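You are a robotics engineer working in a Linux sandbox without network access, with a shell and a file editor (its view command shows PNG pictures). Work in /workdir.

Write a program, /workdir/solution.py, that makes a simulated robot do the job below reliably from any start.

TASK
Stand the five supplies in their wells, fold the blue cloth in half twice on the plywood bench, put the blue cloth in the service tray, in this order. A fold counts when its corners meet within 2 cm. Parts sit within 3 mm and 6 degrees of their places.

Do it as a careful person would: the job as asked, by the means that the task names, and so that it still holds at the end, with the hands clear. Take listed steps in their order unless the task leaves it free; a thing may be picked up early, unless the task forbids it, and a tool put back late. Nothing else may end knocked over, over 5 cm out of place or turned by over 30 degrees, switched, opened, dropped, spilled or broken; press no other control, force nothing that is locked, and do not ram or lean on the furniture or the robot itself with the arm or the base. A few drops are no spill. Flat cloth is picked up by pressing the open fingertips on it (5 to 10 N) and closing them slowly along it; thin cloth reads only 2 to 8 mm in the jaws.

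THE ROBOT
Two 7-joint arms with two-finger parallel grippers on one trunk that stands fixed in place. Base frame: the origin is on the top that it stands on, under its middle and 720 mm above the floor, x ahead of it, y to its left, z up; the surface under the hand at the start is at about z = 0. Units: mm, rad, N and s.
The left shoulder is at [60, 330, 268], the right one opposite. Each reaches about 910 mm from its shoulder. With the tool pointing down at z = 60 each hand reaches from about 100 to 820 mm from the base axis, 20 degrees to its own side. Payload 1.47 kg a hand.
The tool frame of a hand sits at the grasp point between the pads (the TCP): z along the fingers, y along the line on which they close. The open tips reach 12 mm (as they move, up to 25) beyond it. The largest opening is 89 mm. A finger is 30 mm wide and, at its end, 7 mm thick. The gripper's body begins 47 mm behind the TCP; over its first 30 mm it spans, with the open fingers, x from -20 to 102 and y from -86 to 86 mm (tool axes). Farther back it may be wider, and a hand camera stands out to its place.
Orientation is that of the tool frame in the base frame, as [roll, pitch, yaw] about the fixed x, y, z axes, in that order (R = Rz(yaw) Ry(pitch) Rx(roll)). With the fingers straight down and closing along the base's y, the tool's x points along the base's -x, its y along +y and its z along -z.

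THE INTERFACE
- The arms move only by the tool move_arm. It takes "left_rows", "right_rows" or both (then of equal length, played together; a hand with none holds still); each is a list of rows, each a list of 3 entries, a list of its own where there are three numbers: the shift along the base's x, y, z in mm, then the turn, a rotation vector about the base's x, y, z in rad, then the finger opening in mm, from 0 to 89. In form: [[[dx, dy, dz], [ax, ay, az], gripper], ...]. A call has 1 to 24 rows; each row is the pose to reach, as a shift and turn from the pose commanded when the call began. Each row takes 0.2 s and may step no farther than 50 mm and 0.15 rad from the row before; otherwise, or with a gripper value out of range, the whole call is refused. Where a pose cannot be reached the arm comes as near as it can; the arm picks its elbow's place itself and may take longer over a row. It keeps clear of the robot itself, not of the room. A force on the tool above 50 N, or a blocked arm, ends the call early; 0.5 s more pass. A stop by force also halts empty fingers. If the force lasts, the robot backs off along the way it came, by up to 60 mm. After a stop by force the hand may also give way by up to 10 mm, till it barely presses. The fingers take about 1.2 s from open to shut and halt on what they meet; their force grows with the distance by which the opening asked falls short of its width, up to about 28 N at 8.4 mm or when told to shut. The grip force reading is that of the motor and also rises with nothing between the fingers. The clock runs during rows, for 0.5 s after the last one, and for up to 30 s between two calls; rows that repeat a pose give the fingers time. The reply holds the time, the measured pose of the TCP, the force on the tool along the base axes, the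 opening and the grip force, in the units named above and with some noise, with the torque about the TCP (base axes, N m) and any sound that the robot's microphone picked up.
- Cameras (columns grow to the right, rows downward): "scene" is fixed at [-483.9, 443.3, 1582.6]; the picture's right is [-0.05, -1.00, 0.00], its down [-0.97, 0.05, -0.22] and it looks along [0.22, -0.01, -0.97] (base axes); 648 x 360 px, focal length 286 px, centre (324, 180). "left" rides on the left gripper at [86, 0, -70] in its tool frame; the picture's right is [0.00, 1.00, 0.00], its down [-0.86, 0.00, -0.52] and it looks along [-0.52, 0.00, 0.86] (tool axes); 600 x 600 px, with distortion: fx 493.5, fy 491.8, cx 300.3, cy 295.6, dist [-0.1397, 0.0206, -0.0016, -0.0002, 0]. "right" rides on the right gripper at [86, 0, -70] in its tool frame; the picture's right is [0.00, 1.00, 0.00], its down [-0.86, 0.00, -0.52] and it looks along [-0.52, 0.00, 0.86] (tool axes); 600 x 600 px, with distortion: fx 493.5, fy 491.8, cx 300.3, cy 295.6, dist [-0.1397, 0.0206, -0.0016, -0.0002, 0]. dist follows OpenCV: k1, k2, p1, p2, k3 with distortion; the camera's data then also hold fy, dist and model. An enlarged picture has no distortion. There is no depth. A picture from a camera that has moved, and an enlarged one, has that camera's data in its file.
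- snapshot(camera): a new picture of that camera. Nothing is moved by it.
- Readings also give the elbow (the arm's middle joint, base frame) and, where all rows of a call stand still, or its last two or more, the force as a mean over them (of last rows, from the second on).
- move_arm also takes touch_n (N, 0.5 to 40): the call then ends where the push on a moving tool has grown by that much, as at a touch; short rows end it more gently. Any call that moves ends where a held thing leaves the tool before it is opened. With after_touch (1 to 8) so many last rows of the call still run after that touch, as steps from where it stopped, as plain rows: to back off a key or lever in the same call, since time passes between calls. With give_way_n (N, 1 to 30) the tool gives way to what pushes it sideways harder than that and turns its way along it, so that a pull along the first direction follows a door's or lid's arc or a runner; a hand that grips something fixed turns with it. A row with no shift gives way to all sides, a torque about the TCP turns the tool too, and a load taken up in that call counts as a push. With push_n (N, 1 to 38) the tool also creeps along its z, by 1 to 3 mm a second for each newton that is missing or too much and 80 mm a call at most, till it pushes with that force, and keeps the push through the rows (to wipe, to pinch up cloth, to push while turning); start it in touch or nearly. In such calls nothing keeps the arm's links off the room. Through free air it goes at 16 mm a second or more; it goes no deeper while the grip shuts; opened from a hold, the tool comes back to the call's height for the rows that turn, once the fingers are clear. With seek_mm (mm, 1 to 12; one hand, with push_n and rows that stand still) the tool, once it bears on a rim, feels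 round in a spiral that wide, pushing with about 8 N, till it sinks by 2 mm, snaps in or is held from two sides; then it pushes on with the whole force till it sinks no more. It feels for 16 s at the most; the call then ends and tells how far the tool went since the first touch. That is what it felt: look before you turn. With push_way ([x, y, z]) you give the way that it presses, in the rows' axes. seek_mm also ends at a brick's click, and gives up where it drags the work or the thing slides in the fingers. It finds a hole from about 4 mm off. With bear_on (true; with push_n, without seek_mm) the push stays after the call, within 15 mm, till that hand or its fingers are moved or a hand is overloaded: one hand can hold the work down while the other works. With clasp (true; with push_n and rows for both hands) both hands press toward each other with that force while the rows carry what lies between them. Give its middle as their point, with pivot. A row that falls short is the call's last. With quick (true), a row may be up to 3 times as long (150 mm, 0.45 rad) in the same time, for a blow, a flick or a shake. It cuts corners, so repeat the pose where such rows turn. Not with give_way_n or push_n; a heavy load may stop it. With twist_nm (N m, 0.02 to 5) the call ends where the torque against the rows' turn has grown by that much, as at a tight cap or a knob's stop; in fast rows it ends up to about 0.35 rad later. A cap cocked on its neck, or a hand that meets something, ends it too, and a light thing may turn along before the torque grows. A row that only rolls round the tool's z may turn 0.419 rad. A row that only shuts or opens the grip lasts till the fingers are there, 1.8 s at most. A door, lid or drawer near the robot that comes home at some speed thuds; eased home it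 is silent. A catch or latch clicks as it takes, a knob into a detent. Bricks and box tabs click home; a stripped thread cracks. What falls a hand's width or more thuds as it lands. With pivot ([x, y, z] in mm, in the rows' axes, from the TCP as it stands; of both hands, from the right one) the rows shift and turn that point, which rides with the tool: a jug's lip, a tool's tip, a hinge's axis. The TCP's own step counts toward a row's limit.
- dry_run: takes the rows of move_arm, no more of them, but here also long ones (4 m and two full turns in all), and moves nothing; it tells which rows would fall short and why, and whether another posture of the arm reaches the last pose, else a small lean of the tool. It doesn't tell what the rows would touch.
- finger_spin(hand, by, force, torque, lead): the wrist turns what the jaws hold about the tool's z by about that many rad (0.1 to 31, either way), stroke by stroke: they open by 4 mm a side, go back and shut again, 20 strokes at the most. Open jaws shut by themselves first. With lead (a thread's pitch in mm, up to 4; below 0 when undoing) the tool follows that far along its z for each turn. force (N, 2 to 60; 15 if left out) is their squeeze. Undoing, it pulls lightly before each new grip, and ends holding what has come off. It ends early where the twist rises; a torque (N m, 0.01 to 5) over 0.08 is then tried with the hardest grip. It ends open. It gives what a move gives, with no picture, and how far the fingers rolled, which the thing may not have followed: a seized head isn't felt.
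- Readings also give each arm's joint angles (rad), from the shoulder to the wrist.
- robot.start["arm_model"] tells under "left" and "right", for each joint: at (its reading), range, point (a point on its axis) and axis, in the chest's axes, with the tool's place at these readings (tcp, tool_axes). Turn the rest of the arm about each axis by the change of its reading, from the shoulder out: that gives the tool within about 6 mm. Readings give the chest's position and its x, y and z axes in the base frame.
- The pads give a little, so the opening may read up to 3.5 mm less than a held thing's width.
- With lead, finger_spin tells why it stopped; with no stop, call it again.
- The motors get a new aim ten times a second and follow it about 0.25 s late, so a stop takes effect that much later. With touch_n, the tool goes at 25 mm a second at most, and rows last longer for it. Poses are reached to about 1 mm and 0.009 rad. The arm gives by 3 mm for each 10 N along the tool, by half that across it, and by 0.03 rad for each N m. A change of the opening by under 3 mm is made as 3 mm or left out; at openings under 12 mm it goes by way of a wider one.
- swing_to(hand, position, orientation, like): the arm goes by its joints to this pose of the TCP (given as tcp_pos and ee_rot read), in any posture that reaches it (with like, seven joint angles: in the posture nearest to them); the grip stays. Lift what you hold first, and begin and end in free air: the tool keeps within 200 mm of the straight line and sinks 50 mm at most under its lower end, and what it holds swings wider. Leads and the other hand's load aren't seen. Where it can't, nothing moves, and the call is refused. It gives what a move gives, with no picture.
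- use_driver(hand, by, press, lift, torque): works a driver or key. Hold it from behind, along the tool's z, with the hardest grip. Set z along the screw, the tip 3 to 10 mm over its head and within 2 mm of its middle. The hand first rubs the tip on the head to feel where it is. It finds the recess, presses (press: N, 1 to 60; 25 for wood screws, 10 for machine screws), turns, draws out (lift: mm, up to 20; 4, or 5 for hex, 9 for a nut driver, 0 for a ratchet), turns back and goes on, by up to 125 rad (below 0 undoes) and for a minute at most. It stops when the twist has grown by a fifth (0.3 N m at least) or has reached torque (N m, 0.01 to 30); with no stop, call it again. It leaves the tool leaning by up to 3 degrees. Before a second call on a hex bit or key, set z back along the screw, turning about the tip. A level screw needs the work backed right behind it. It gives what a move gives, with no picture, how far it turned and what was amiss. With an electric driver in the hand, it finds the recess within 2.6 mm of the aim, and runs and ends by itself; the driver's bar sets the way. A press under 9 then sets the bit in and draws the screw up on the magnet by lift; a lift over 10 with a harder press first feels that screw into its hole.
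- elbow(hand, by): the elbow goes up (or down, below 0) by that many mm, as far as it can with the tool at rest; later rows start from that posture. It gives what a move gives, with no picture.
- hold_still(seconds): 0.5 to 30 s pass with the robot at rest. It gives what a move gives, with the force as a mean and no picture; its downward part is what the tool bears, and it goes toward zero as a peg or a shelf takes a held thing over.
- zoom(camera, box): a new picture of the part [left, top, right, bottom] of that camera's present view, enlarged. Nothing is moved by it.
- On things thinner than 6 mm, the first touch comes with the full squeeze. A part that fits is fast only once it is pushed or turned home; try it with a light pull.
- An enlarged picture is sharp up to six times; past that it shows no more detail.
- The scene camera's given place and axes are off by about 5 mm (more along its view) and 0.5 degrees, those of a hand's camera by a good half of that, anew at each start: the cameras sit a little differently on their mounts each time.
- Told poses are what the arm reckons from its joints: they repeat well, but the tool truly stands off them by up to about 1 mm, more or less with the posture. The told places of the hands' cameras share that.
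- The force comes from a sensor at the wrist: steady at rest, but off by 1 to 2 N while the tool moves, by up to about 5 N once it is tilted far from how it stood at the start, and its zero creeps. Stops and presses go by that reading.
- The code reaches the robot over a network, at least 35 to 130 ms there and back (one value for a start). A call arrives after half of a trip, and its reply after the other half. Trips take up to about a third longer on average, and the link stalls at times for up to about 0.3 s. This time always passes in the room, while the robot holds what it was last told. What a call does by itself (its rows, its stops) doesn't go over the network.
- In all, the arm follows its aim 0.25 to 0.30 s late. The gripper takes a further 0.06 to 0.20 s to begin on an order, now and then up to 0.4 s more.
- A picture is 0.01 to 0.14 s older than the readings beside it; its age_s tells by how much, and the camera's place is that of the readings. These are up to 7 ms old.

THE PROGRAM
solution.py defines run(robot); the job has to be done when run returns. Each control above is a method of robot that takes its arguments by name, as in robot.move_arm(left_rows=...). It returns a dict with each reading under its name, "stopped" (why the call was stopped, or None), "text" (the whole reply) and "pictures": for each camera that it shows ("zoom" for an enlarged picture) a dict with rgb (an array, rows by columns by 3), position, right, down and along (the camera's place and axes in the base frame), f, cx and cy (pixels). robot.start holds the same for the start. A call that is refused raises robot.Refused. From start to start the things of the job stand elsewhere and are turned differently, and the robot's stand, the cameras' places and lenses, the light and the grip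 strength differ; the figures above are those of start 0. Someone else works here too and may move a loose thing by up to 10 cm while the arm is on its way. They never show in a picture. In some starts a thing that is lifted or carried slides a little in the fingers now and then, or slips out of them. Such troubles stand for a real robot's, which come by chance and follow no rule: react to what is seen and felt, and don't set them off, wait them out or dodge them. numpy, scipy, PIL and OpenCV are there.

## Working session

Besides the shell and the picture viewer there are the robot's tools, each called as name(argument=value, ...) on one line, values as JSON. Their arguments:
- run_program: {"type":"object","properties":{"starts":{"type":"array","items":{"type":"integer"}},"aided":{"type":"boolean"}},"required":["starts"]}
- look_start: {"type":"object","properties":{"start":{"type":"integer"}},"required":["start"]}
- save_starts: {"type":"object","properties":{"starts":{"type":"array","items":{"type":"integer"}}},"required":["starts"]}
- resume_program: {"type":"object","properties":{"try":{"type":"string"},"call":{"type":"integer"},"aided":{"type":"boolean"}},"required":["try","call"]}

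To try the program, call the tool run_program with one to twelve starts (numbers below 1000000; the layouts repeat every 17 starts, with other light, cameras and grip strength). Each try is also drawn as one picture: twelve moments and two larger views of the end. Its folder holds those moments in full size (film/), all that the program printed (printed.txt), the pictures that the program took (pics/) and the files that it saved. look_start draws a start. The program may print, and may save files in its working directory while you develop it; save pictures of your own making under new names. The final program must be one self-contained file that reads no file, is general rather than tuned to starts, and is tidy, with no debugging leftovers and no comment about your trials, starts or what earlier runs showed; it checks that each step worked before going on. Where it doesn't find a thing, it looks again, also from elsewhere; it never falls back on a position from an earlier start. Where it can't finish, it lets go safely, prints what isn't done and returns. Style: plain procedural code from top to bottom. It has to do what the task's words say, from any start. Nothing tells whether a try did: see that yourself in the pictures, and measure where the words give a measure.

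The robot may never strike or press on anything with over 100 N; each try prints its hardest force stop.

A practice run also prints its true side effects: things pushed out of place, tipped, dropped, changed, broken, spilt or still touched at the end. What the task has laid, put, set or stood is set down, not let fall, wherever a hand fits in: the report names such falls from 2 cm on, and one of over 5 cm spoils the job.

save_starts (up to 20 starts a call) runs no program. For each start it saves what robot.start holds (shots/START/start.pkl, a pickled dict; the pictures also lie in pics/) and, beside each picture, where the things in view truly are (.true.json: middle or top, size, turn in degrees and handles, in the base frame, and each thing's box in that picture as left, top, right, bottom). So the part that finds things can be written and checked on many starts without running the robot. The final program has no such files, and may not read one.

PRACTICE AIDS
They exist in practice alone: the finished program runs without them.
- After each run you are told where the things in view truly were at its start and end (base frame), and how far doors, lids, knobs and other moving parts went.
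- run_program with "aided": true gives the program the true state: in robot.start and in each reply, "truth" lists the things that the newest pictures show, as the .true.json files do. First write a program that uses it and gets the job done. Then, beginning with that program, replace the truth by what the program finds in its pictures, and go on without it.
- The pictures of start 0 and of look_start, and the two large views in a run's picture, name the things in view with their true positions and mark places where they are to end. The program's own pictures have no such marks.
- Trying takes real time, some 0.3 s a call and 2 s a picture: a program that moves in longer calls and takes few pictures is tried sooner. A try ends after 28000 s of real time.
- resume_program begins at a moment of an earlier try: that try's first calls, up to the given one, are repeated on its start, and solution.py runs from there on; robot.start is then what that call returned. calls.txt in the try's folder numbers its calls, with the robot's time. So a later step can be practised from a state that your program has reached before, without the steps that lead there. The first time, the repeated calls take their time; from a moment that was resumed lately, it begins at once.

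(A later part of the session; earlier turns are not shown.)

```bash
cd /workdir; ls; ls src dev; wc -l src/*.py; cat build.sh dev/go.sh; cat src/0_debug.py src/1_motion.py
```

```text
build.sh
dev
log.txt
pics
runs
shots
solution.py
src
start0
summ.py
dev:
begin.py
crop.py
data.py
dig.sh
exp.py
exp_cloth.py
exp_common.py
exp_d1.py
exp_e1.py
exp_e10.py
exp_e11.py
exp_e12.py
exp_e2.py
exp_e3.py
exp_e4.py
exp_e5.py
exp_e6.py
exp_e7.py
exp_e8.py
exp_e9.py
exp_f1.py
exp_f2.py
exp_h1.py
exp_iron.py
exp_m1.py
exp_n1.py
exp_n2.py
exp_n3.py
exp_n4.py
exp_n5.py
exp_p1.py
exp_park.py
exp_roll.py
exp_s1.py
exp_supplies.py
exp_views.py
go.sh
grid.py
k.py
kin.py
last.sh
lib.py
mont.py
old
p0.py
raw.py
seq.py
sh.sh
show.sh
t_survey.py
zoomc.py

src:
0_debug.py
1_motion.py
2_tray.py
3_see_supplies.py
4_supplies.py
5_see_cloth.py
6_cloth.py
7_fold.py
9_main.py
   43 src/0_debug.py
  273 src/1_motion.py
  124 src/2_tray.py
  173 src/3_see_supplies.py
  297 src/4_supplies.py
  142 src/5_see_cloth.py
  179 src/6_cloth.py
  221 src/7_fold.py
   15 src/9_main.py
 1467 total
#!/bin/bash
cd /workdir; cat src/0_debug.py src/[1-8]_*.py ${@:-src/9_main.py} > solution.py; python3 -c "import solution"; rm -f log.txt
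#!/bin/bash
# go.sh 'python statements changing P'
cd /workdir; (cat /tmp/p0.py; echo "$1") > /tmp/p.py; ./build.sh /tmp/p.py dev/begin.py ${2:-dev/exp_f1.py}
import pickle
import numpy as np
LOG = open('log.txt', 'a', buffering=1)
np.set_printoptions(precision=1, suppress=True, linewidth=200)
def note(*a): print(*a, file=LOG)
def log(r, hs, tag=''):
    for h in hs:
        p = pose(h)
        note(f"{r['time']:6.1f} {tag} {h[0]} {p[:3]} l{np.degrees(p[3:5]).round(1)} y{np.degrees(p[5]):.0f} F{S['frame'].T@r[h+'_wrist_force']} w{r[h+'_gripper_width']} T{(S['frame'].T@r[h+'_ft_torque']*1000).round()} q{np.round(r[h+'_joint angles'],1).tolist()}")
    std = ('time:', 'left_', 'right_', 'chest', 'left joints', 'right joints', 'stops so far')
    for l in r['text'].split('\n'):
        if not l.startswith(std): note('    >>', l)
def truth(name):
    for t in S.get('truth') or []:
        if t['name'] == name and 'centre' in t: return t
def true_corners(tag=''):
    t = truth('blue cloth')
    if not t: return None
    C = np.array(t['own_corners']) @ S['frame']
    d = [round(size(C[i] - C[j])) for i, j in ((0, 1), (1, 2), (2, 3), (3, 0), (0, 2), (1, 3))]
    note('   CLOTH', tag, round(S['reply']['time']), C.round().astype(int).tolist(), d, t['lies_open'], t['top_z']); return C
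def keep(tag, **what):
    S['n'] = S.get('n', 0) + 1
    file = f"K{S['n']:02d}_{tag}"
    pickle.dump(dict(what, truth=S.get('truth'), frame=S['frame'], tray=S.get('tray')), open(file + '.pkl', 'wb'))
    return file
def keep_cloth(tag, picture, top, low, outline, marks=()):
    C = true_corners(tag)
    name = keep(tag, picture=picture)
    im = np.ascontiguousarray(top[..., ::-1].astype(np.uint8))
    at = lambda p: tuple(int(x) for x in np.asarray(p)[:2] - low)
    if outline is not None: cv2.drawContours(im, [(outline - low).astype(np.int32)[:, None]], -1, (255, 255, 255), 1)
    for p in marks: cv2.circle(im, at(p), 7, (0, 255, 255), 1)
    for p in C if C is not None else []: cv2.circle(im, at(p), 4, (0, 0, 255), -1)
    cv2.imwrite(name + '.png', im[::-1])

def true_place(name):
    t = truth(name)
    return t and (np.array(t['centre']) @ S['frame'], t['tilt'])
def keep_marked(tag, picture, points):
    im = np.ascontiguousarray(picture['rgb'][..., ::-1])
    for q in np.nan_to_num(project(picture, points)).astype(int): cv2.circle(im, tuple(map(int, q)), 4, (0, 255, 255), 1)
    cv2.imwrite(keep(tag, picture=picture) + '.jpg', im)
import cv2
import numpy as np
from scipy.optimize import least_squares
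from scipy.spatial.transform import Rotation as Rot

HANDS = ('left', 'right')
DEG = np.pi / 180
DOWN = np.diag([-1., 1., -1.])
SHOULDER_Z = 268
MAST_RADIUS = 55
CAMERA_AT = np.array([86., 0., -70.])
CAMERA_TILT = 31.15 * DEG
U, V, UP = np.array([1., 0.]), np.array([0., 1.]), np.array([0., 0., 1.])

# What is known while the program runs: the robot, its last reply, the bench frame and so on.
S = {}


# ---------------------------------------------------------------- geometry
# All places are in the bench frame: u along the bench, v across it, z up.
# A pose is [u, v, z, lean toward u, lean toward v, yaw, finger opening].

def size(v):
    return float(np.linalg.norm(v))


def unit(v):
    return np.asarray(v, float) / max(size(v), 1e-9)


def heading(v):
    return np.arctan2(v[1], v[0])


def way(angle):
    return np.array([np.cos(angle), np.sin(angle)])


def across(v):
    return np.array([-v[1], v[0]])


def turning(a, b):
    """The shortest rotation from one direction to another."""
    normal = np.cross(a, b)
    return Rot.from_rotvec(unit(normal) * np.arctan2(size(normal), np.dot(a, b))).as_matrix()


def shoulder(hand):
    return (S['frame'].T @ [60, 330 if hand == 'left' else -330, 0])[:2]


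def axes(p):
    return Rot.from_rotvec([p[4], -p[3], 0]).as_matrix() @ Rot.from_euler('z', p[5]).as_matrix() @ DOWN


def lean_and_yaw(R):
    lean = unit(R[:2, 2]) * np.arccos(np.clip(-R[2, 2], -1, 1))
    turn = Rot.from_rotvec([lean[1], -lean[0], 0]).as_matrix().T @ R @ DOWN
    return lean, np.arctan2(turn[1, 0], turn[0, 0])


def make_pose(hand, at, yaw, lean=(0, 0), grip=None):
    """A pose whose yaw is unwound into the range of the wrist."""
    outward = heading(np.asarray(at)[:2] - shoulder(hand))
    return np.array([*at, *lean, outward + (yaw - outward) % (2 * np.pi), S['grip'][hand] if grip is None else grip])


def pose_with(hand, at, R, grip=None):
    lean, yaw = lean_and_yaw(R)
    return make_pose(hand, at, yaw, lean, grip)


def pose(hand):
    """The present pose of a hand."""
    reply, frame = S['reply'], S['frame']
    at = frame.T @ reply[hand + '_tcp_pos']
    lean, yaw = lean_and_yaw(frame.T @ Rot.from_euler('xyz', reply[hand + '_ee_rot']).as_matrix())
    q = reply[hand + '_joint angles']
    wound = heading(at[:2] - shoulder(hand)) + np.pi + (q[6] + q[4] * np.cos(q[5])) * (1 if hand == 'left' else -1)
    return np.array([*at, *lean, wound + (yaw - wound + np.pi) % (2 * np.pi) - np.pi, S['grip'][hand]])


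def backed_off(p, distance):
    return np.array([*(p[:3] - axes(p)[:, 2] * distance), *p[3:]])


def shifted(p, by=(0, 0), up=0, grip=None):
    return np.array([p[0] + by[0], p[1] + by[1], p[2] + up, *p[3:6], p[6] if grip is None else grip])


def raised(p, z):
    return shifted(p, up=max(0, z - p[2]))


def tip_length(opening):
    return np.interp(opening, [40, 50, 60, 70, 80, 89], [24.5, 22.6, 21, 18.5, 15.5, 12])


def tip_height(p):
    """The height of the lowest corner of the fingertips."""
    R = axes(p)
    return p[2] + R[2, 2] * tip_length(p[6]) - 15 * abs(R[2, 0]) - (p[6] / 2 + 5) * abs(R[2, 1])


def stretch_of(hand, p):
    """The distance from shoulder to wrist that a pose needs."""
    z = axes(p)[:, 2]
    d = p[:3] - 247 * z - [*shoulder(hand), SHOULDER_Z]
    return size(d - 76 * unit(d - z * (d @ z)))


def in_reach(hand, p):
    return stretch_of(hand, p) < 623 - 14 * size(p[3:5])


def leaning(hand, at, point, yaw, toward=None, least=0, grip=None):
    """The pose that puts a point of the tool at a place, leaning no more than its reach needs."""
    toward = unit(np.asarray(at)[:2] - shoulder(hand) if toward is None else toward)
    for angle in np.arange(least, 88, 2) * DEG:
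        p = make_pose(hand, at, yaw, toward * angle, grip)
        p[:3] -= axes(p) @ point
        p[2] += max(0, 2 - tip_height(p))
        if in_reach(hand, p):
            break
    return p


def camera_pose(hand, at, target, yaw, grip=89):
    """The pose that has the hand's camera at a place, looking at a target."""
    along = unit(np.subtract(target, at))
    down = np.array([*way(yaw), 0])
    down = unit(down - along * (down @ along))
    c, s = np.cos(CAMERA_TILT), np.sin(CAMERA_TILT)
    R = np.array([np.cross(down, along), down, along]).T @ [[0, 1, 0], [-c, 0, -s], [-s, 0, c]]
    return pose_with(hand, at - R @ CAMERA_AT, R, grip)


# ---------------------------------------------------------------- motion

def opening(hand):
    return S['reply'][hand + '_gripper_width']


def rows_to(hand, poses):
    now, frame = pose(hand), S['frame']
    return [[(frame @ (p[:3] - now[:3])).tolist(),
             (frame @ Rot.from_matrix(axes(p) @ axes(now).T).as_rotvec()).tolist(),
             float(np.clip(p[6], 0, 89))] for p in poses]


def move(paths, step=45., turn=0.135, **options):
    """Moves the hands together through their lists of poses; False if a call ended early."""
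    stops = {hand: [pose(hand), *path] for hand, path in paths.items()}
    rows = {hand: [] for hand in paths}
    for i in range(min(map(len, paths.values()))):
        legs = {hand: stops[hand][i + 1] - stops[hand][i] for hand in paths}
        n = int(np.ceil(max(max(1, size(d[:3]) / step, (size(d[3:5]) + abs(d[5])) / turn) for d in legs.values())))
        for hand, d in legs.items():
            rows[hand] += [stops[hand][i] + d * k / n for k in range(1, n + 1)]
    while any(rows.values()):
        batch = {hand: rows_to(hand, rows[hand][:24]) for hand in paths}
        n = min([len(r) for r in batch.values()] + [i for r in batch.values() for i, x in enumerate(r) if size(x[1]) > 2.4])
        reply = S['reply'] = S['robot'].move_arm(**{hand + '_rows': r[:n] for hand, r in batch.items()}, **options)
        for hand in paths:
            S['grip'][hand] = rows[hand][n - 1][6]
            del rows[hand][:n]
        log(reply, paths)  #DBG
        if reply['stopped'] or 'short by' in reply['text']:
            return False
    return True


def move_fast(paths):
    return move(paths, step=120, turn=0.38, quick=True)


def rehearse(hand, poses):
    """What the robot says of a way through poses, without moving."""
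    text = S['robot'].dry_run(**{hand + '_rows': rows_to(hand, poses)})['text']
    note('   dry', poses[-1][:3], np.round(poses[-1][3:6] / DEG), text[:230].replace('\n', ' '))  #DBG
    return text


def reachable(hand, poses):
    return 'short by' not in rehearse(hand, poses)


def elbow_up_joints(hand, p):
    """Rough joint angles of the plain posture, elbow up, for a pose."""
    side = 1 if hand == 'right' else -1
    wrist = p[:3] - 247 * axes(p)[:, 2] - [*shoulder(hand), SHOULDER_Z]
    outward, out = heading(wrist), size(wrist[:2]) - 60
    far = np.clip(np.hypot(out, wrist[2]), 120, 640)
    rise = np.arctan2(wrist[2], out) + np.arccos(np.clip((298**2 + far**2 - 351**2) / (2 * 298 * far), -1, 1))
    q2 = np.pi / 2 - rise - 0.18
    q4 = np.pi + 0.39 - np.arccos(np.clip((298**2 + 351**2 - far**2) / (2 * 298 * 351), -1, 1))
    q6 = max(0.3, q4 - q2 - p[3:5] @ way(outward))
    q1 = outward + heading(S['frame'][:2, 0])
    return [float(q) for q in (side * q1, q2, 0, q4, 0, q6, side * (np.pi - p[5] + outward))]


def swing(hand, p):
    """Takes a hand through free air by its joints; False where there is no such way."""
    frame = S['frame']
    try:
        S['reply'] = S['robot'].swing_to(hand=hand, position=(frame @ p[:3]).tolist(), like=elbow_up_joints(hand, p),
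                                         orientation=Rot.from_matrix(frame @ axes(p)).as_euler('xyz').tolist())
        log(S['reply'], [hand], 'swing')  #DBG
    except S['robot'].Refused as e:
        note('swing refused', p, e)  #DBG
        return False
    return not S['reply']['stopped']


def travel(hand, p):
    """Takes an empty hand through free air to a pose."""
    if swing(hand, p):
        return abs(p[6] - S['grip'][hand]) < 3 or move({hand: [p]})
    return move({hand: [p]})


# ---------------------------------------------------------------- cameras

def corrected(picture, error):
    """The picture with its camera shifted and turned a little, in its own axes."""
    R = np.array([picture['right'], picture['down'], picture['along']]).T
    right, down, along = (R @ Rot.from_rotvec(error[3:]).as_matrix()).T
    return dict(picture, position=picture['position'] + R @ error[:3], right=right, down=down, along=along)


def in_frame(picture, frame):
    return dict(picture, **{key: frame.T @ picture[key] for key in ('position', 'right', 'down', 'along')})


def take_picture(hand):
    reply = S['robot'].snapshot(camera=hand)
    S['truth'] = reply.get('truth')  #DBG
    return corrected(in_frame(reply['pictures'][hand], S['frame']), S['camera error'].get(hand, np.zeros(6)))


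def project(picture, points):
    """The pixels at which points appear; NaN for those far outside the view."""
    d = np.asarray(points, float) - picture['position']
    depth = d @ picture['along']
    depth = np.where(depth > 1, depth, np.nan)
    x, y = d @ picture['right'] / depth, d @ picture['down'] / depth
    k1, k2, p1, p2, k3 = picture.get('dist', np.zeros(5))
    r2 = x * x + y * y
    scale = np.where(r2 < 1.3, 1 + r2 * (k1 + r2 * (k2 + r2 * k3)), np.nan)
    return np.stack([picture['cx'] + picture['f'] * (x * scale + 2 * p1 * x * y + p2 * (r2 + 2 * x * x)),
                     picture['cy'] + picture.get('fy', picture['f']) * (y * scale + p1 * (r2 + 2 * y * y) + 2 * p2 * x * y)], -1)


def sample(image, pixels):
    """An image's values at a two-dimensional array of pixels; zero outside it."""
    pixels = np.nan_to_num(pixels, nan=-9).astype(np.float32)
    return cv2.remap(image, pixels[..., 0], pixels[..., 1], cv2.INTER_LINEAR)


def colours_at(picture, points):
    return sample(picture['rgb'].astype(np.float32), project(picture, points))


def disc(diameter):
    return cv2.getStructuringElement(cv2.MORPH_ELLIPSE, (diameter, diameter))


def top_view(picture, low, high, z):
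    """The picture as a map of the plane at height z, one pixel a millimetre; rows run along v."""
    u, v = np.meshgrid(np.arange(low[0], high[0]), np.arange(low[1], high[1]))
    return colours_at(picture, np.dstack([u, v, np.full(u.shape, z)]))
```

```bash
cd /workdir; cat src/5_see_cloth.py src/6_cloth.py
```

```text
# ---------------------------------------------------------------- seeing the cloth

SIDE = 336


def blueness_of(colours):
    return (colours[..., 2] - colours[..., 0]) / (colours[..., 2] + colours[..., 0] + 12)


def cloth_outline(top, low):
    """The outline of the largest blue patch in a top view, or None."""
    top = cv2.GaussianBlur(top, (0, 0), 0.8)
    red, green, blue = cv2.split(top)
    blueness = blueness_of(top)
    core = ((blueness > 0.18) & (green > 1.1 * red) & (blue > 25)).astype(np.uint8)
    core = cv2.morphologyEx(core, cv2.MORPH_OPEN, disc(3))
    if core.sum() < 1500:
        return None
    bench = cv2.dilate(core, disc(31)) > cv2.dilate(core, disc(15))
    limit = np.median(blueness[bench])
    near = cv2.dilate(core, disc(13)) | cv2.morphologyEx(core, cv2.MORPH_CLOSE, disc(35))
    mask = near & (blueness > (limit + np.median(blueness[core > 0])) / 2 - 0.08)
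    mask = cv2.morphologyEx(mask, cv2.MORPH_OPEN, disc(3))
    contours = cv2.findContours(mask, cv2.RETR_EXTERNAL, cv2.CHAIN_APPROX_NONE)[0]
    return max(contours, key=cv2.contourArea)[:, 0] + np.asarray(low, float)


def area_of(outline):
    return cv2.contourArea(outline.astype(np.float32))


def tips_of(outline, radius=30):
    """The outline's tips, sharpest first, each as (place, inward direction, share of a disc that is cloth)."""
    pixels = np.round(outline - outline.min(0) + radius + 1).astype(np.int32)
    mask = np.zeros(pixels.max(0)[::-1] + radius + 2, np.float32)
    cv2.drawContours(mask, [pixels[:, None]], -1, 1, -1)
    y, x = np.mgrid[-radius:radius + 1, -radius:radius + 1].astype(np.float32)
    ring = (x * x + y * y <= radius * radius).astype(np.float32)
    share, dx, dy = [cv2.filter2D(mask, -1, k)[pixels[:, 1], pixels[:, 0]] for k in (ring / ring.sum(), ring * x, ring * y)]
    tips = []
    for i in np.argsort(share):
        if share[i] < 0.45 and all(size(outline[i] - tip[0]) > 30 for tip in tips):
            tips.append((outline[i], unit([dx[i], dy[i]]), share[i]))
    return tips


def fit_edge(outline, a, b):
    """The outline's straight edge near a to b, as (point, direction, share of its length that is on the line)."""
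    point, along, length = (a + b) / 2, unit(b - a), size(b - a)
    for band in (14, 7, 4):
        s, off = (outline - point) @ along, (outline - point) @ across(along)
        chosen = (abs(s) < length / 2 - 6) & (abs(off) < band)
        if chosen.sum() < 20:
            return point, along, 0
        slope, offset = np.polyfit(s[chosen], off[chosen], 1)
        point, along = point + across(along) * offset, unit(along + across(along) * slope)
    return point, along, len(np.unique(np.floor(s[chosen] / 4))) * 4 / (length - 8)


def crossing(first, second):
    return first[0] + first[1] * np.linalg.solve(np.array([first[1], -second[1]]).T, second[0] - first[0])[0]


def corner_near(outline, guess, ways, reach):
    """Where the edges meet that leave a guessed corner in two directions."""
    first, second = [fit_edge(outline, guess + along * 10, guess + along * length) for along, length in zip(ways, reach)]
    return crossing(first, second) if min(first[2], second[2]) > 0.45 and abs(first[1] @ second[1]) < 0.4 else guess


def corners_of(outline):
    """The corners of a roughly rectangular outline: front right, front left, back left, back right."""
    box = cv2.boxPoints(cv2.minAreaRect(outline.astype(np.float32))).astype(float)
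    box = np.roll(box, -np.argmax([unit(box[k] - box[(k + 1) % 4]) @ U for k in range(4)]), 0)
    edges = [fit_edge(outline, box[k], box[(k + 1) % 4]) for k in range(4)]
    if max(abs(edges[k - 1][1] @ edges[k][1]) for k in range(4)) > 0.5:
        return box
    return np.array([corner_near(outline, crossing(edges[k - 1], edges[k]), (edges[k][1], -edges[k - 1][1]), (120, 120)) for k in range(4)])


def sides_of(corners):
    """The lengths of the front, left, back and right sides."""
    return np.linalg.norm(np.roll(corners, -1, 0) - corners, axis=1)


def gap_at(outline, corner):
    """How much of a corner is missing, as where it is bent over."""
    return np.linalg.norm(outline - corner, axis=1).min()


def lies_spread(outline):
    """Whether the cloth lies open, with a whole edge toward the front."""
    b, a, back_left, back_right = corners_of(outline)
    along = unit(b - a)
    note('   note spread?', round(size(b - a)), round(along[1], 2), round(area_of(outline) / SIDE**2, 2), round(fit_edge(outline, a, b)[2], 2),  #DBG
         round(unit(a - back_left) @ along, 2), round(unit(b - back_right) @ along, 2), round(gap_at(outline, a)), round(gap_at(outline, b)))  #DBG
    return (abs(size(b - a) - SIDE) < 14 and along[0] > 0.92 and area_of(outline) > 0.68 * SIDE**2 and fit_edge(outline, a, b)[2] > 0.5
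            and abs(unit(a - back_left) @ along) < 0.2 and abs(unit(b - back_right) @ along) < 0.2
            and max(gap_at(outline, a), gap_at(outline, b)) < 36 and a[0] < 640)


def see_cloth(hand, camera, target, tag='look'):
    """Looks from a place at the bench right of the tray; gives the cloth's outline or None."""
    travel(hand, camera_pose(hand, np.array(camera), [*target, 0], np.pi))
    picture = take_picture(hand)
    low = np.round([S['tray'][0] + 124, -400])
    S['view'] = top_view(picture, low, (low[0] + 640, 500), 2.), low
    outline = cloth_outline(*S['view'])
    keep_cloth(tag, picture, *S['view'], outline, corners_of(outline) if outline is not None else [])  #DBG
    return outline


def look_at_cloth(centre, height=590, tag='look'):
    return see_cloth('right', (*centre, height), centre, tag)


def front_edge():
    """Where the plywood ends toward the front in the last view."""
    top, low = S['view']
    warmth = -np.median(blueness_of(top[:, 180:430]), 1)
    v = low[1] + np.arange(3, len(warmth) - 3)
    return v[np.argmax((warmth[:-6] - warmth[6:]) * (v > S['tray'][1] + TRAY_HALF[1]) * (np.median(top[6:, 180:430, 0], 1) > 3))]


def corner_ahead(hand, ahead):
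    """The corner of the lying cloth ahead of a hand that holds the other end, and how much of it is missing; or None."""
    side = U * (1 if hand == 'right' else -1)
    low = np.round(held_at(hand)[:2] + ahead * 155 - [130, 95])
    picture = take_picture(hand)
    top = top_view(picture, low, low + [260, 190], 1.)
    outline = cloth_outline(top, low)
    if outline is None:
        return None
    tip = outline[np.argmax(outline @ (side + ahead))]
    if top[tuple(np.clip(tip + ahead * 8 - low, 0, [259, 189]).astype(int)[::-1])].max() < 1:
        return None
    near = outline[np.linalg.norm(outline - tip, axis=1) < 55]
    corner = corner_near(outline, side * np.max(near @ side) + ahead * np.max(near @ ahead), (-side, -ahead), (100, 70))
    note('   note ahead', hand, tip, corner, round(gap_at(outline, corner), 1)); true_corners('ahead')  #DBG
    keep_marked('ahead_' + hand, picture, [[*tip, 1], [*corner, 1]])  #DBG
    return corner, gap_at(outline, corner)


# ---------------------------------------------------------------- spreading the cloth

# A pinch that reads more than this holds two layers.
TWO_LAYERS = 3.3


def pinch_pose(hand, at, ridge, width):
    """Open fingertips on the bench at a place, set to raise a ridge along a direction."""
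    toward = unit(ridge) * np.sign(ridge @ (at - shoulder(hand)))
    p = leaning(hand, (*at, 0), [0, 0, tip_length(width)], heading(ridge), toward, 0, width)
    return shifted(p, toward * min(13, 60 * size(p[3:5])), -tip_height(p))


def press(paths, push):
    """Goes through poses while pressing down; a hair's shift from row to row keeps each of them at its time."""
    move({hand: [shifted(p, U * 0.03 * k) for k, p in enumerate(path)] for hand, path in paths.items()}, push_n=push, push_way=[0, 0, -1])


def press_down(poses, push):
    """Sets the fingertips down and waits till they press."""
    move({hand: [shifted(p, up=45), shifted(p, up=7)] for hand, p in poses.items()}, step=30)
    press({hand: [pose(hand)] * 9 for hand in poses}, push)


def closing(width):
    return [*np.arange(width, 12, -3.5), *[0] * 6]


def note_hold(hand):
    S['hold'][hand] = np.array([-np.clip(axes(pose(hand))[2, 0] * 40, -12, 12), 0, 22])


def holds_cloth(hand):
    return S['grip'][hand] == 0 and opening(hand) > 1.1


def held_at(hand):
    p = pose(hand)
    return p[:3] + axes(p) @ S['hold'][hand]


def carrying(hand, at, z, yaw, least=0, toward=None):
    """The pose that has the pinched cloth at a place; the right wrist stays far enough out to keep its elbow off the wall."""
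    inward = shoulder(hand) - at
    if hand == 'right' and size(inward) < 410:
        toward, least = inward, np.arcsin(min((410 - size(inward)) / 270, 0.7)) / DEG
    return leaning(hand, (*at, z), S['hold'][hand], yaw, toward, least)


def move_pairs(pairs, step=38):
    return move({hand: [pair[hand] for pair in pairs] for hand in HANDS}, step=step)


def let_go(hand, outward=np.zeros(2)):
    """Lowers what the hand has pinched, and opens while drawing off, so that neither finger drags the cloth."""
    p = shifted(pose(hand), up=min(0, 4 - tip_height(pose(hand))))
    steps = [(0, 0, 0), (14, 6, 0), (22, 10, 0), (32, 15, 0), (32, 15, 3), (32, 17, 15), (32, 19, 40), (32, 19, 110)]
    rows = [shifted(p, outward * by, up, width) for width, by, up in steps]
    if not move({hand: [shifted(p, up=max(0, 2 - tip_height(p))) for p in rows]}):
        move({hand: [shifted(pose(hand), grip=32), rows[-1]]})


def pinch(hand, p, push):
    """Presses the open fingertips on the cloth, closes them along it and lifts it a little."""
    travel(hand, shifted(p, up=110))
    press_down({hand: p}, push)
    press({hand: [shifted(pose(hand), grip=width) for width in closing(p[6])]}, push)
    note_hold(hand)
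    move({hand: [shifted(pose(hand), up=14)] * 2})
    note('   note pinched', hand, p[6], opening(hand))  #DBG


def pinch_tip(hand, tip):
    """Pinches the cloth near a tip, as nearly along its middle line as the reach allows; a narrow pinch takes only the top layer."""
    place, inward, _ = tip
    outward, width = unit(place - shoulder(hand)), 24
    for depth, push in ((30, 8), (34, 10), (30, 12), (40, 8)):
        if S['grip'][hand] == 0:
            width += -5 if holds_cloth(hand) else 6
            let_go(hand)
        for share in (0, 0.2, 0.5, 1, 3):
            ridge = unit(inward + outward * np.sign(outward @ inward) * share) * (1 if hand == 'right' else -1)
            p = pinch_pose(hand, place + inward * depth, ridge, max(width, 16))
            if size(p[3:5]) < 42 * DEG:
                break
        pinch(hand, p, push)
        if holds_cloth(hand) and opening(hand) < TWO_LAYERS:
            break
    return holds_cloth(hand)


def park_left():
    travel('left', make_pose('left', (130, 400, 330), np.pi, (10 * DEG, 0), 36))


def drag_out():
    """Hangs the held cloth over the front edge and drags it onto the bench; gives its trailing corner, or None."""
    start, along = np.array([max(S['tray'][0] + 155, 490), S['edge'] + 45]), way(-80 * DEG)
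    here, yaw = held_at('right')[:2], pose('right')[5]
    move({'right': [carrying('right', here, 200, yaw), carrying('right', (here + start) / 2, 430, yaw)]})
    if not holds_cloth('right'):
        return None
    move({'right': [carrying('right', start, z, np.pi) for z in (480, 250, 70)] + [carrying('right', start + along * 380, 60, np.pi)]})
    target = start + along * 110
    for drawn in range(428, 580, 48):
        move({'right': [carrying('right', start + along * drawn, 45, np.pi)]})
        outline = see_cloth('left', (*(target - U * 50), 300), target, 'trail')
        if outline is not None and outline[:, 1].max() < S['edge'] - 8:
            return min(tips_of(outline), key=lambda tip: tip[0] @ along + 100 * tip[2], default=None)
    return None


def lay_out_wide(first):
    """Lifts the cloth with both hands and drags it down flat; the right hand lets go.

    Held across, it is laid forward as a triangle; held by one edge, it is drawn back over the bench's front edge."""
    tray_u, edge, start = S['tray'][0], S['edge'], held_at('left')[:2]
    line, yaws = held_at('right')[:2] - start, np.array([pose(hand)[5] for hand in HANDS])
    span, middle = size(line) + (15 if first else -2), np.array([tray_u + 165, edge - 130])

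    def pair(left, z, angle, yaws=(np.pi, np.pi)):
        return {'left': carrying('left', left, z, yaws[0], 14), 'right': carrying('right', left + way(angle) * span, z, yaws[1])}
    move_pairs([pair(start + (middle - start) * s, z, heading(line) * (1 - s) - 25 * DEG * s, yaws + (np.pi - yaws) * s)
                for s, z in ((0, 100), (0.33, 230), (0.66, 330), (1, 380))], 45)
    note('   note span', round(size(line)), round(span), opening('left'), opening('right'))  #DBG
    if first or span > 335 or not (holds_cloth('left') and holds_cloth('right')):
        end, ahead, ends = np.array([max(tray_u + 190, 510), edge - 25]), way(68 * DEG), (158 * DEG, 158 * DEG)
        move_pairs([pair(end - ahead * s, z, -22 * DEG, ends) for s, z in ((350, 310), (345, 275), (220, 205), (60, 45), (0, 8))])
        return let_go('right', ahead)
    ends = (215 * DEG, 145 * DEG)
    move_pairs([pair(np.array([tray_u + min(190, 485 - span), edge + 40]), z, 0) for z in (380, 200, 55)], 45)
    move_pairs([pair(S['work'] + [205, -back], z, 0, ends) for back, z in ((140, 50), (320, 45), (305, 8))])
    let_go('right', -V)


def next_tip(outline):
    """The tip that is most likely the next corner, anticlockwise, after the one in the left hand."""
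    hold = held_at('left')[:2]
    tips = [tip for tip in tips_of(outline) if size(tip[0] - hold) > 200 and 330 < size(tip[0] - shoulder('right')) < 850]
    ring = [tip for tip in tips if 262 < size(tip[0] - hold) < 340]
    next_ones = [tip for tip in ring if across(tip[0] - hold) @ (outline.mean(0) - hold) > 0]
    return min(next_ones or ring or tips, key=lambda tip: tip[2], default=None)


def view_of_bench(tag='bench'):
    return look_at_cloth(S['tray'] + [365, 55], 590, tag)


def shake_out(outline, attempt):
    """Finds a corner of the cloth by dragging it, then the next one by laying it out, and spreads it by these two."""
    tips = sorted(tips_of(outline), key=lambda tip: not 400 < size(tip[0] - shoulder('right')) < 760)
    corner = drag_out() if tips and pinch_tip('right', tips[attempt // 2 % min(len(tips), 3)]) else None
    if corner is not None and pinch_tip('left', corner):
        for lay in range(3):
            lay_out_wide(lay == 0)
            outline = view_of_bench('wide')
            if outline is None or lies_spread(outline) or not holds_cloth('left') or lay == 2:
                break
            tip = next_tip(outline)
            if tip is None or not pinch_tip('right', tip):
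                break
    for hand in HANDS:
        if S['grip'][hand] == 0:
            let_go(hand)


def smooth_corner(corner, inward):
    """Strokes a corner that stands up outward with the shut fingers, and presses it flat."""
    yaw = heading(across(inward) * -np.sign(across(inward)[0]))

    def at(inside, z):
        p = leaning('right', (*(corner + inward * inside), 0), [0, 0, tip_length(0)], yaw, grip=0)
        return shifted(p, up=z - tip_height(p))
    travel('right', at(65, 80))
    move({'right': [at(65, 5), at(12, 4.5)]}, step=10)
    press({'right': [pose('right')] * 7}, 8)
    move({'right': [shifted(pose('right'), up=60)]})
```

```bash
cd /workdir; cat src/7_fold.py; cat dev/exp_cloth.py dev/begin.py /tmp/p0.py
```

```text
# ---------------------------------------------------------------- folding the cloth

def holding(hand, at, z, angle, lean, roll):
    """The pose that has a held edge at a place, leaning along it and rolled about it; it leans further outward if its reach needs that."""
    outward = unit(at - shoulder(hand)) @ np.array([way(angle), across(way(angle))]).T
    for extra in np.arange(70) * DEG:
        turns = [-lean - outward[0] * extra, roll + outward[1] * extra, angle]
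        R = Rot.from_euler('yxz', turns).as_matrix() @ axes([0, 0, 0, 0, 0, np.pi])
        p = pose_with(hand, [*at, z] - R @ S['hold'][hand], R)
        p[2] += max(0, 2 - tip_height(p))
        if in_reach(hand, p):
            break
    return p


def about_finger(p, side, width, roll=0.):
    """The pose with another opening, and rolled toward the other finger, that keeps the fingertip on one side where it is."""
    sign = np.sign(axes(p)[:2, 1] @ side)
    tip = p[:3] + axes(p) @ [0, sign * max(p[6], 5) / 2, tip_length(p[6])]
    R = Rot.from_rotvec(axes(p)[:, 0] * -sign * roll).as_matrix() @ axes(p)
    lean, yaw = lean_and_yaw(R)
    at = tip - R @ [0, sign * max(width, 5) / 2, tip_length(width)]
    return np.array([*at, *lean, p[5] + (yaw - p[5] + np.pi) % (2 * np.pi) - np.pi, width])


def scoop_pose(hand, at, along, least, width):
    """Open fingers across an edge, leaning along it, with their lowest corners on the bench at a place."""
    for lean in np.arange(least, 46, 2) * DEG:
        p = make_pose(hand, (*at, 0), heading(-along), along * lean, width)
        p[:3] -= axes(p) @ [-np.clip(60 * lean, -13, 13), 0, tip_length(width)]
        p[2] -= tip_height(p)
        if in_reach(hand, p):
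            break
    return p


def lies_bare(hand, at, inward):
    """Whether the hand's camera sees no cloth on the bench just inside a place on the former edge."""
    s, d = np.meshgrid(np.arange(-8, 9), np.arange(9, 21))
    points = at + s[..., None] * across(inward) + d[..., None] * inward
    picture = take_picture(hand)
    share = np.mean(blueness_of(colours_at(picture, np.dstack([points, np.ones(s.shape)]))) > 0.1)
    note('   note bare', hand, round(share, 2), opening(hand)); true_corners('bare')  #DBG
    keep_marked('bare_' + hand, picture, np.dstack([points, np.ones(s.shape)])[[0, 0, -1, -1], [0, -1, -1, 0]])  #DBG
    return share < 0.4


def open_out(hands, inward, width=38):
    """Lets go of a held edge: the outer fingers move off it, then the hands rise."""
    move({hand: [about_finger(pose(hand), inward, min(w, width)) for w in (12, 20, 28, 38, 38)] for hand in hands})
    move({hand: [shifted(pose(hand), up=z) for z in (10, 45)] + [backed_off(shifted(pose(hand), up=45), 50)] for hand in hands})


def scoop(poses, inward, roll):
    """Presses the inner fingers on the cloth and sweeps its edge up to them with the outer ones, which a roll brings down to the bench."""
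    for hand in reversed(poses):
        travel(hand, backed_off(shifted(poses[hand], up=60), 60))
    press_down({hand: about_finger(p, inward, p[6], roll * DEG) for hand, p in poses.items()}, 7)
    press({hand: [about_finger(pose(hand), inward, width) for width in closing(p[6])] for hand, p in poses.items()}, 7)
    for hand in poses:
        note_hold(hand)


def take_edge(a, b, grips, depth, roll):
    """Scoops up all layers of the edge from corner a to corner b; a grip is a distance from its middle and a least lean along it."""
    along, middle = unit(b - a), (a + b) / 2
    inward, width = -across(along), depth + 5
    places = {hand: middle + along * offset for hand, (offset, _) in grips.items()}
    poses = {hand: scoop_pose(hand, places[hand] + inward * (depth - width / 2), along, least, width) for hand, (_, least) in grips.items()}
    scoop(poses, inward, roll)
    S['edge grips'] = {hand: ((held_at(hand)[:2] - middle) @ along + np.sign(grips[hand][0]), p[3:5] @ along) for hand, p in poses.items()}
    S['held depth'] = np.mean([(held_at(hand)[:2] - middle) @ inward for hand in poses])
    move({hand: [shifted(pose(hand), inward * by, up) for by, up in ((0, 14), (12, 34))] for hand in poses})
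    if all([lies_bare(hand, places[hand], inward) and holds_cloth(hand) for hand in poses]):
        return True
    carry_edge([(middle + inward * (S['held depth'] - 2), 6, 0)], heading(along))
    open_out(HANDS, inward)
    return False


def carry_edge(stops, angle=0., step=40):
    """Takes the held edge through stops (place of the hold's middle, height, degrees that the fingers point outward); False if a hand has lost it."""
    along = way(angle)
    move({hand: [holding(hand, middle + along * offset, z, angle, lean, roll * DEG) for middle, z, roll in stops]
          for hand, (offset, lean) in S['edge grips'].items()}, step=step)
    return all(map(holds_cloth, S['edge grips']))


def land_edge(a, b):
    """Lays the held edge forward on the one from corner a to corner b, and lets go."""
    ahead = across(unit(b - a))
    goal = (a + b) / 2 - ahead * S['held depth']
    carry_edge([(goal - ahead * back, z, roll) for back, z, roll in P['landing']], heading(b - a), 14)
    take_picture('scene'); true_corners('placed')  #DBG
    open_out(HANDS, -ahead)


def fold_forward(middle, allowed):
    """Hangs the held cloth over the bench's front edge, drags it back onto the bench and lays the held edge on the far one.

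    Where more than is allowed is missing of a far corner, the cloth is laid down unfolded."""
    origin = np.array([S['work'][0] + 155 + SIDE / 2, S['edge']])
    seen = [None]
    if (carry_edge([(middle - V * 96, 220, 0), (origin - V * 100, 340, 0)])
            and carry_edge([(origin + V * v, z, 0) for v, z in ((32, 340), (32, 55), (-200, 55), (-297, 135))])
            and carry_edge([(origin - V * 228, 135, 22)], step=30)):
        seen = [corner_ahead(hand, V) for hand in HANDS]
    if None not in seen:
        (a, gap_a), (b, gap_b) = seen
        if max(gap_a, gap_b, 2 * abs(size(b - a) - 333)) < allowed:
            land_edge(a, b)
            return True
    carry_edge([(origin + [u, v], z, 0) for u, v, z in ((10, -297, 135), (25, -292, 60), (25, -280, 7))], step=25)
    open_out(HANDS, V)
    return False


def rectangle_at(centre, height, width, depth, tag):
    """Looks down at the folded cloth; gives its corners if it has about a width and a depth, else None."""
    park_left()
    outline = look_at_cloth(centre, height, tag)
    if outline is None:
        return None
    corners = corners_of(outline)
    note('   note sides', tag, sides_of(corners).round(), [round(gap_at(outline, c)) for c in corners], round(area_of(outline)))  #DBG
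    return corners if np.all(abs(sides_of(corners) - [width, depth, width, depth]) < 30) else None


def fold_first():
    """Spreads the cloth and folds it in half; gives the corners of the strip, or None."""
    shakes = smoothings = scoops = turns = 0
    while shakes < 5 and scoops < 9:
        park_left()
        outline = view_of_bench()
        if outline is None:
            return None
        if 'edge' not in S:
            S['edge'] = front_edge()
            S['work'] = np.array([max(S['tray'][0], 345), min(S['edge'], 368)])
        if not lies_spread(outline):
            shake_out(outline, shakes)
            shakes, smoothings = shakes + 1, 0
            continue
        corners = corners_of(outline)
        b, a = corners[:2]
        bent = [corner for corner in (a, b) if gap_at(outline, corner) > 12]
        if bent and smoothings < 1:
            for corner in bent:
                smooth_corner(corner, unit(unit(a + b - 2 * corner) - across(unit(b - a))))
            smoothings += 1
            continue
        depth, roll = ((28, 1.2), (34, 1.5), (40, 1.0))[(scoops - turns) % 3]
        scoops += 1
        if take_edge(a, b, {'left': (26 - size(b - a) / 2, 8), 'right': (size(b - a) / 2 - 40, 0)}, depth, roll):
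            if fold_forward((a + b) / 2, 14 + 4 * turns):
                return rectangle_at(np.array([S['work'][0] + 323, S['edge'] - 150]), 420, SIDE, SIDE / 2, 'strip')
            turns, smoothings = turns + 1, 0
    return None


def carry_corner(stops, step=20):
    """Takes the right hand's pinch through stops (place, height, degrees of its heading and of its lean); False if it is lost."""
    move({'right': [holding('right', at, z, angle * DEG, lean * DEG, 0) for at, z, angle, lean in stops]}, step=step)
    take_picture('scene'); true_corners('way')  #DBG
    return holds_cloth('right')


def fold_second(corners):
    """Lifts the strip by the middle of its fold, so that its halves hang together, and drags it over the front edge onto the bench."""
    a, b = corners[2:]
    ahead = across(unit(b - a))
    pinch('right', pinch_pose('right', (a + b) / 2 + ahead * 14, -ahead, 40), 8)
    at, hang = held_at('right')[:2], np.array([S['tray'][0] + 270, S['edge'] + 35])
    if (holds_cloth('right') and carry_corner([(at + V * v, z, 90, lean) for v, z, lean in ((10, 60, 0), (30, 130, -10), (55, 200, -25), (70, 260, -35))])
            and carry_corner([(hang, 260, 175, -35), (hang, 50, 175, -35)], 30)):
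        carry_corner([(hang - V * 120, 45, 160, -20), (hang - V * 275, 30, 135, 0), (hang - V * 286, 7, 135, 0)])
    open_out(['right'], U + V)
    return hang - V * 185


def square_at(centre, tag):
    """Looks down at the folded square; gives its corners, the closed one first, or None."""
    corners = rectangle_at(centre, 330, SIDE / 2, SIDE / 2, tag)
    return None if corners is None else np.roll(corners, -np.argmin(corners @ S['diagonal']), 0)


def slide(corners, goal, diagonal):
    """Presses on the square with open fingers, slides it to a place and turns its diagonal into a direction."""
    middle, turn = corners.mean(0), heading(diagonal) - heading(corners[2] - corners[0])
    p = make_pose('right', (*middle, 14), 225 * DEG - turn / 2, (0, 0), 89)
    travel('right', shifted(p, up=90))
    press_down({'right': p}, 4)
    p, rows = pose('right'), int(np.clip(size(goal - middle) / 8, 12, 24))
    press({'right': [p + np.array([*(goal - middle), 0, 0, 0, turn, 0]) * k / rows for k in range(1, rows + 1)]}, 4)
    move({'right': [shifted(pose('right'), up=60)]})
    S['diagonal'] = diagonal


def stow(corners):
    """Lines the square up with the tray and draws it in by its closed corner; False if that fails."""
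    end, line = compartment() - [70, 68], way(28 * DEG)
    angle, start = heading(across(line)) / DEG, end + line * 380
    for depth, roll in ((34, 6), (40, 7), (30, 8)):
        slide(corners, start, line)
        corners = square_at(start - [20, 40], 'ready')
        if corners is None:
            break
        inward = unit(corners[2] - corners[0])
        scoop({'right': scoop_pose('right', corners[0] + inward * (depth / 2 - 2), across(inward), 0, depth + 4)}, inward, roll)
        at = held_at('right')[:2]
        note('   note corner', opening('right'))  #DBG
        if carry_corner([(at, 25, angle, 0), (at - line * 10, 55, angle, 0)], 16):
            carry_corner([(end + line * back, z, angle, 0) for back, z in ((190, 65), (130, 65), (60, 45), (10, 22), (0, FLOOR_Z + 7))], 16)
            open_out(['right'], line, 20)
            travel('right', camera_pose('right', np.array([*(compartment() + [60, 80]), 340]), [*compartment(), 0], np.pi))
            keep_marked('tray', take_picture('right'), [[0, 0, 0]]); true_corners('tray')  #DBG
            return True
        open_out(['right'], line)
    return False

def run(robot):
    begin(robot, 340)
    try:
        true_calibration()
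        corners = fold_first()
        if corners is not None:
            S['diagonal'] = V
            corners = square_at(fold_second(corners), 'square')
        if corners is not None and stow(corners):
            print('done')
    except Late:
        print('late')


class Late(Exception): pass
def begin(robot, cap=1e9):
    S.update({'camera error': {}}, robot=robot, reply=robot.start, truth=robot.start.get('truth'), frame=Rot.from_euler('z', -45 * DEG).as_matrix(), hold={},
             grip={h: (89. if robot.start[h + '_gripper_width'] > 85 else 0. if robot.start[h + '_gripper_width'] < 10 else robot.start[h + '_gripper_width']) for h in HANDS})
    take_picture('scene')
    top = [t for t in S['truth'] + (robot.start.get('truth') or []) if t['name'] == 'service tray' and 'top' in t]
    S['tray'] = (np.array(top[0]['top']) @ S['frame'])[:2] - [0, 34] if top else (np.array(truth('service tray')['centre']) @ S['frame'])[:2]
    S['row'] = np.array([S['tray'][0] + 2, S['tray'][1] - 122, 0])
    S['cap'] = cap
_take = take_picture
def take_picture(hand):
    if S['reply']['time'] > S.get('cap', 1e9): raise Late()
    return _take(hand)
def true_calibration(hand='right'):
    """camera error from the true boxes is not known: use the wells, as the real program does"""
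    travel('left', make_pose('left', (100, 330, 330), np.pi))
    calibrate('right', [(200, 260, 450, 250), (120, 100, 280, 350), (200, 200, 280, 180), (50, 110, 280, 110)])
P = {'landing': ((90, 104, 15), (55, 69, 8), (20, 36, 0), (-8, 12, 0), (-8, 7, 0)), 'offset': 9, 'lay': ((200, 152), (160, 122), (70, 57), (10, 17), (0, 7)),
     'fourth': ((38, 4), (44, 4), (38, 5))}
P.update(second=((30,3),(30,4),(42,3)), side=0, way=[[(0.25,80,0)],[(0.5,138,0)],[(0.68,104,10)],[(0.8,69,10)],[(0.93,36,10)],[(1.0,14,10),(1.0,10,10)]])
P.update(step=30, hang=[[(-60,150,0)],[(-130,290,0),(-130,340,0)],[(60,340,0),(60,340,0),(60,340,0)],[(40,315,0),(-20,275,0)],[(-120,210,0)],[(-228,135,22)]], landing2=((90,104,15),(55,69,8),(20,36,0),(-2,14,0),(-2,9,0)))
P.update(width=40, inside=14, push=8, napkin=[[(0,10,60,0,0)],[(0,30,130,-10,0)],[(0,55,200,-25,0)],[(0,70,260,-40,0),(110,70,260,-40,0),(110,70,260,-40,0)],[(100,70,215,-40,0),(50,70,170,-40,0)],[(-60,70,60,-30,0),(-110,70,14,-10,0),(-125,70,7,0,0)]])
P.update(off=0, off2=0, again=36)
```

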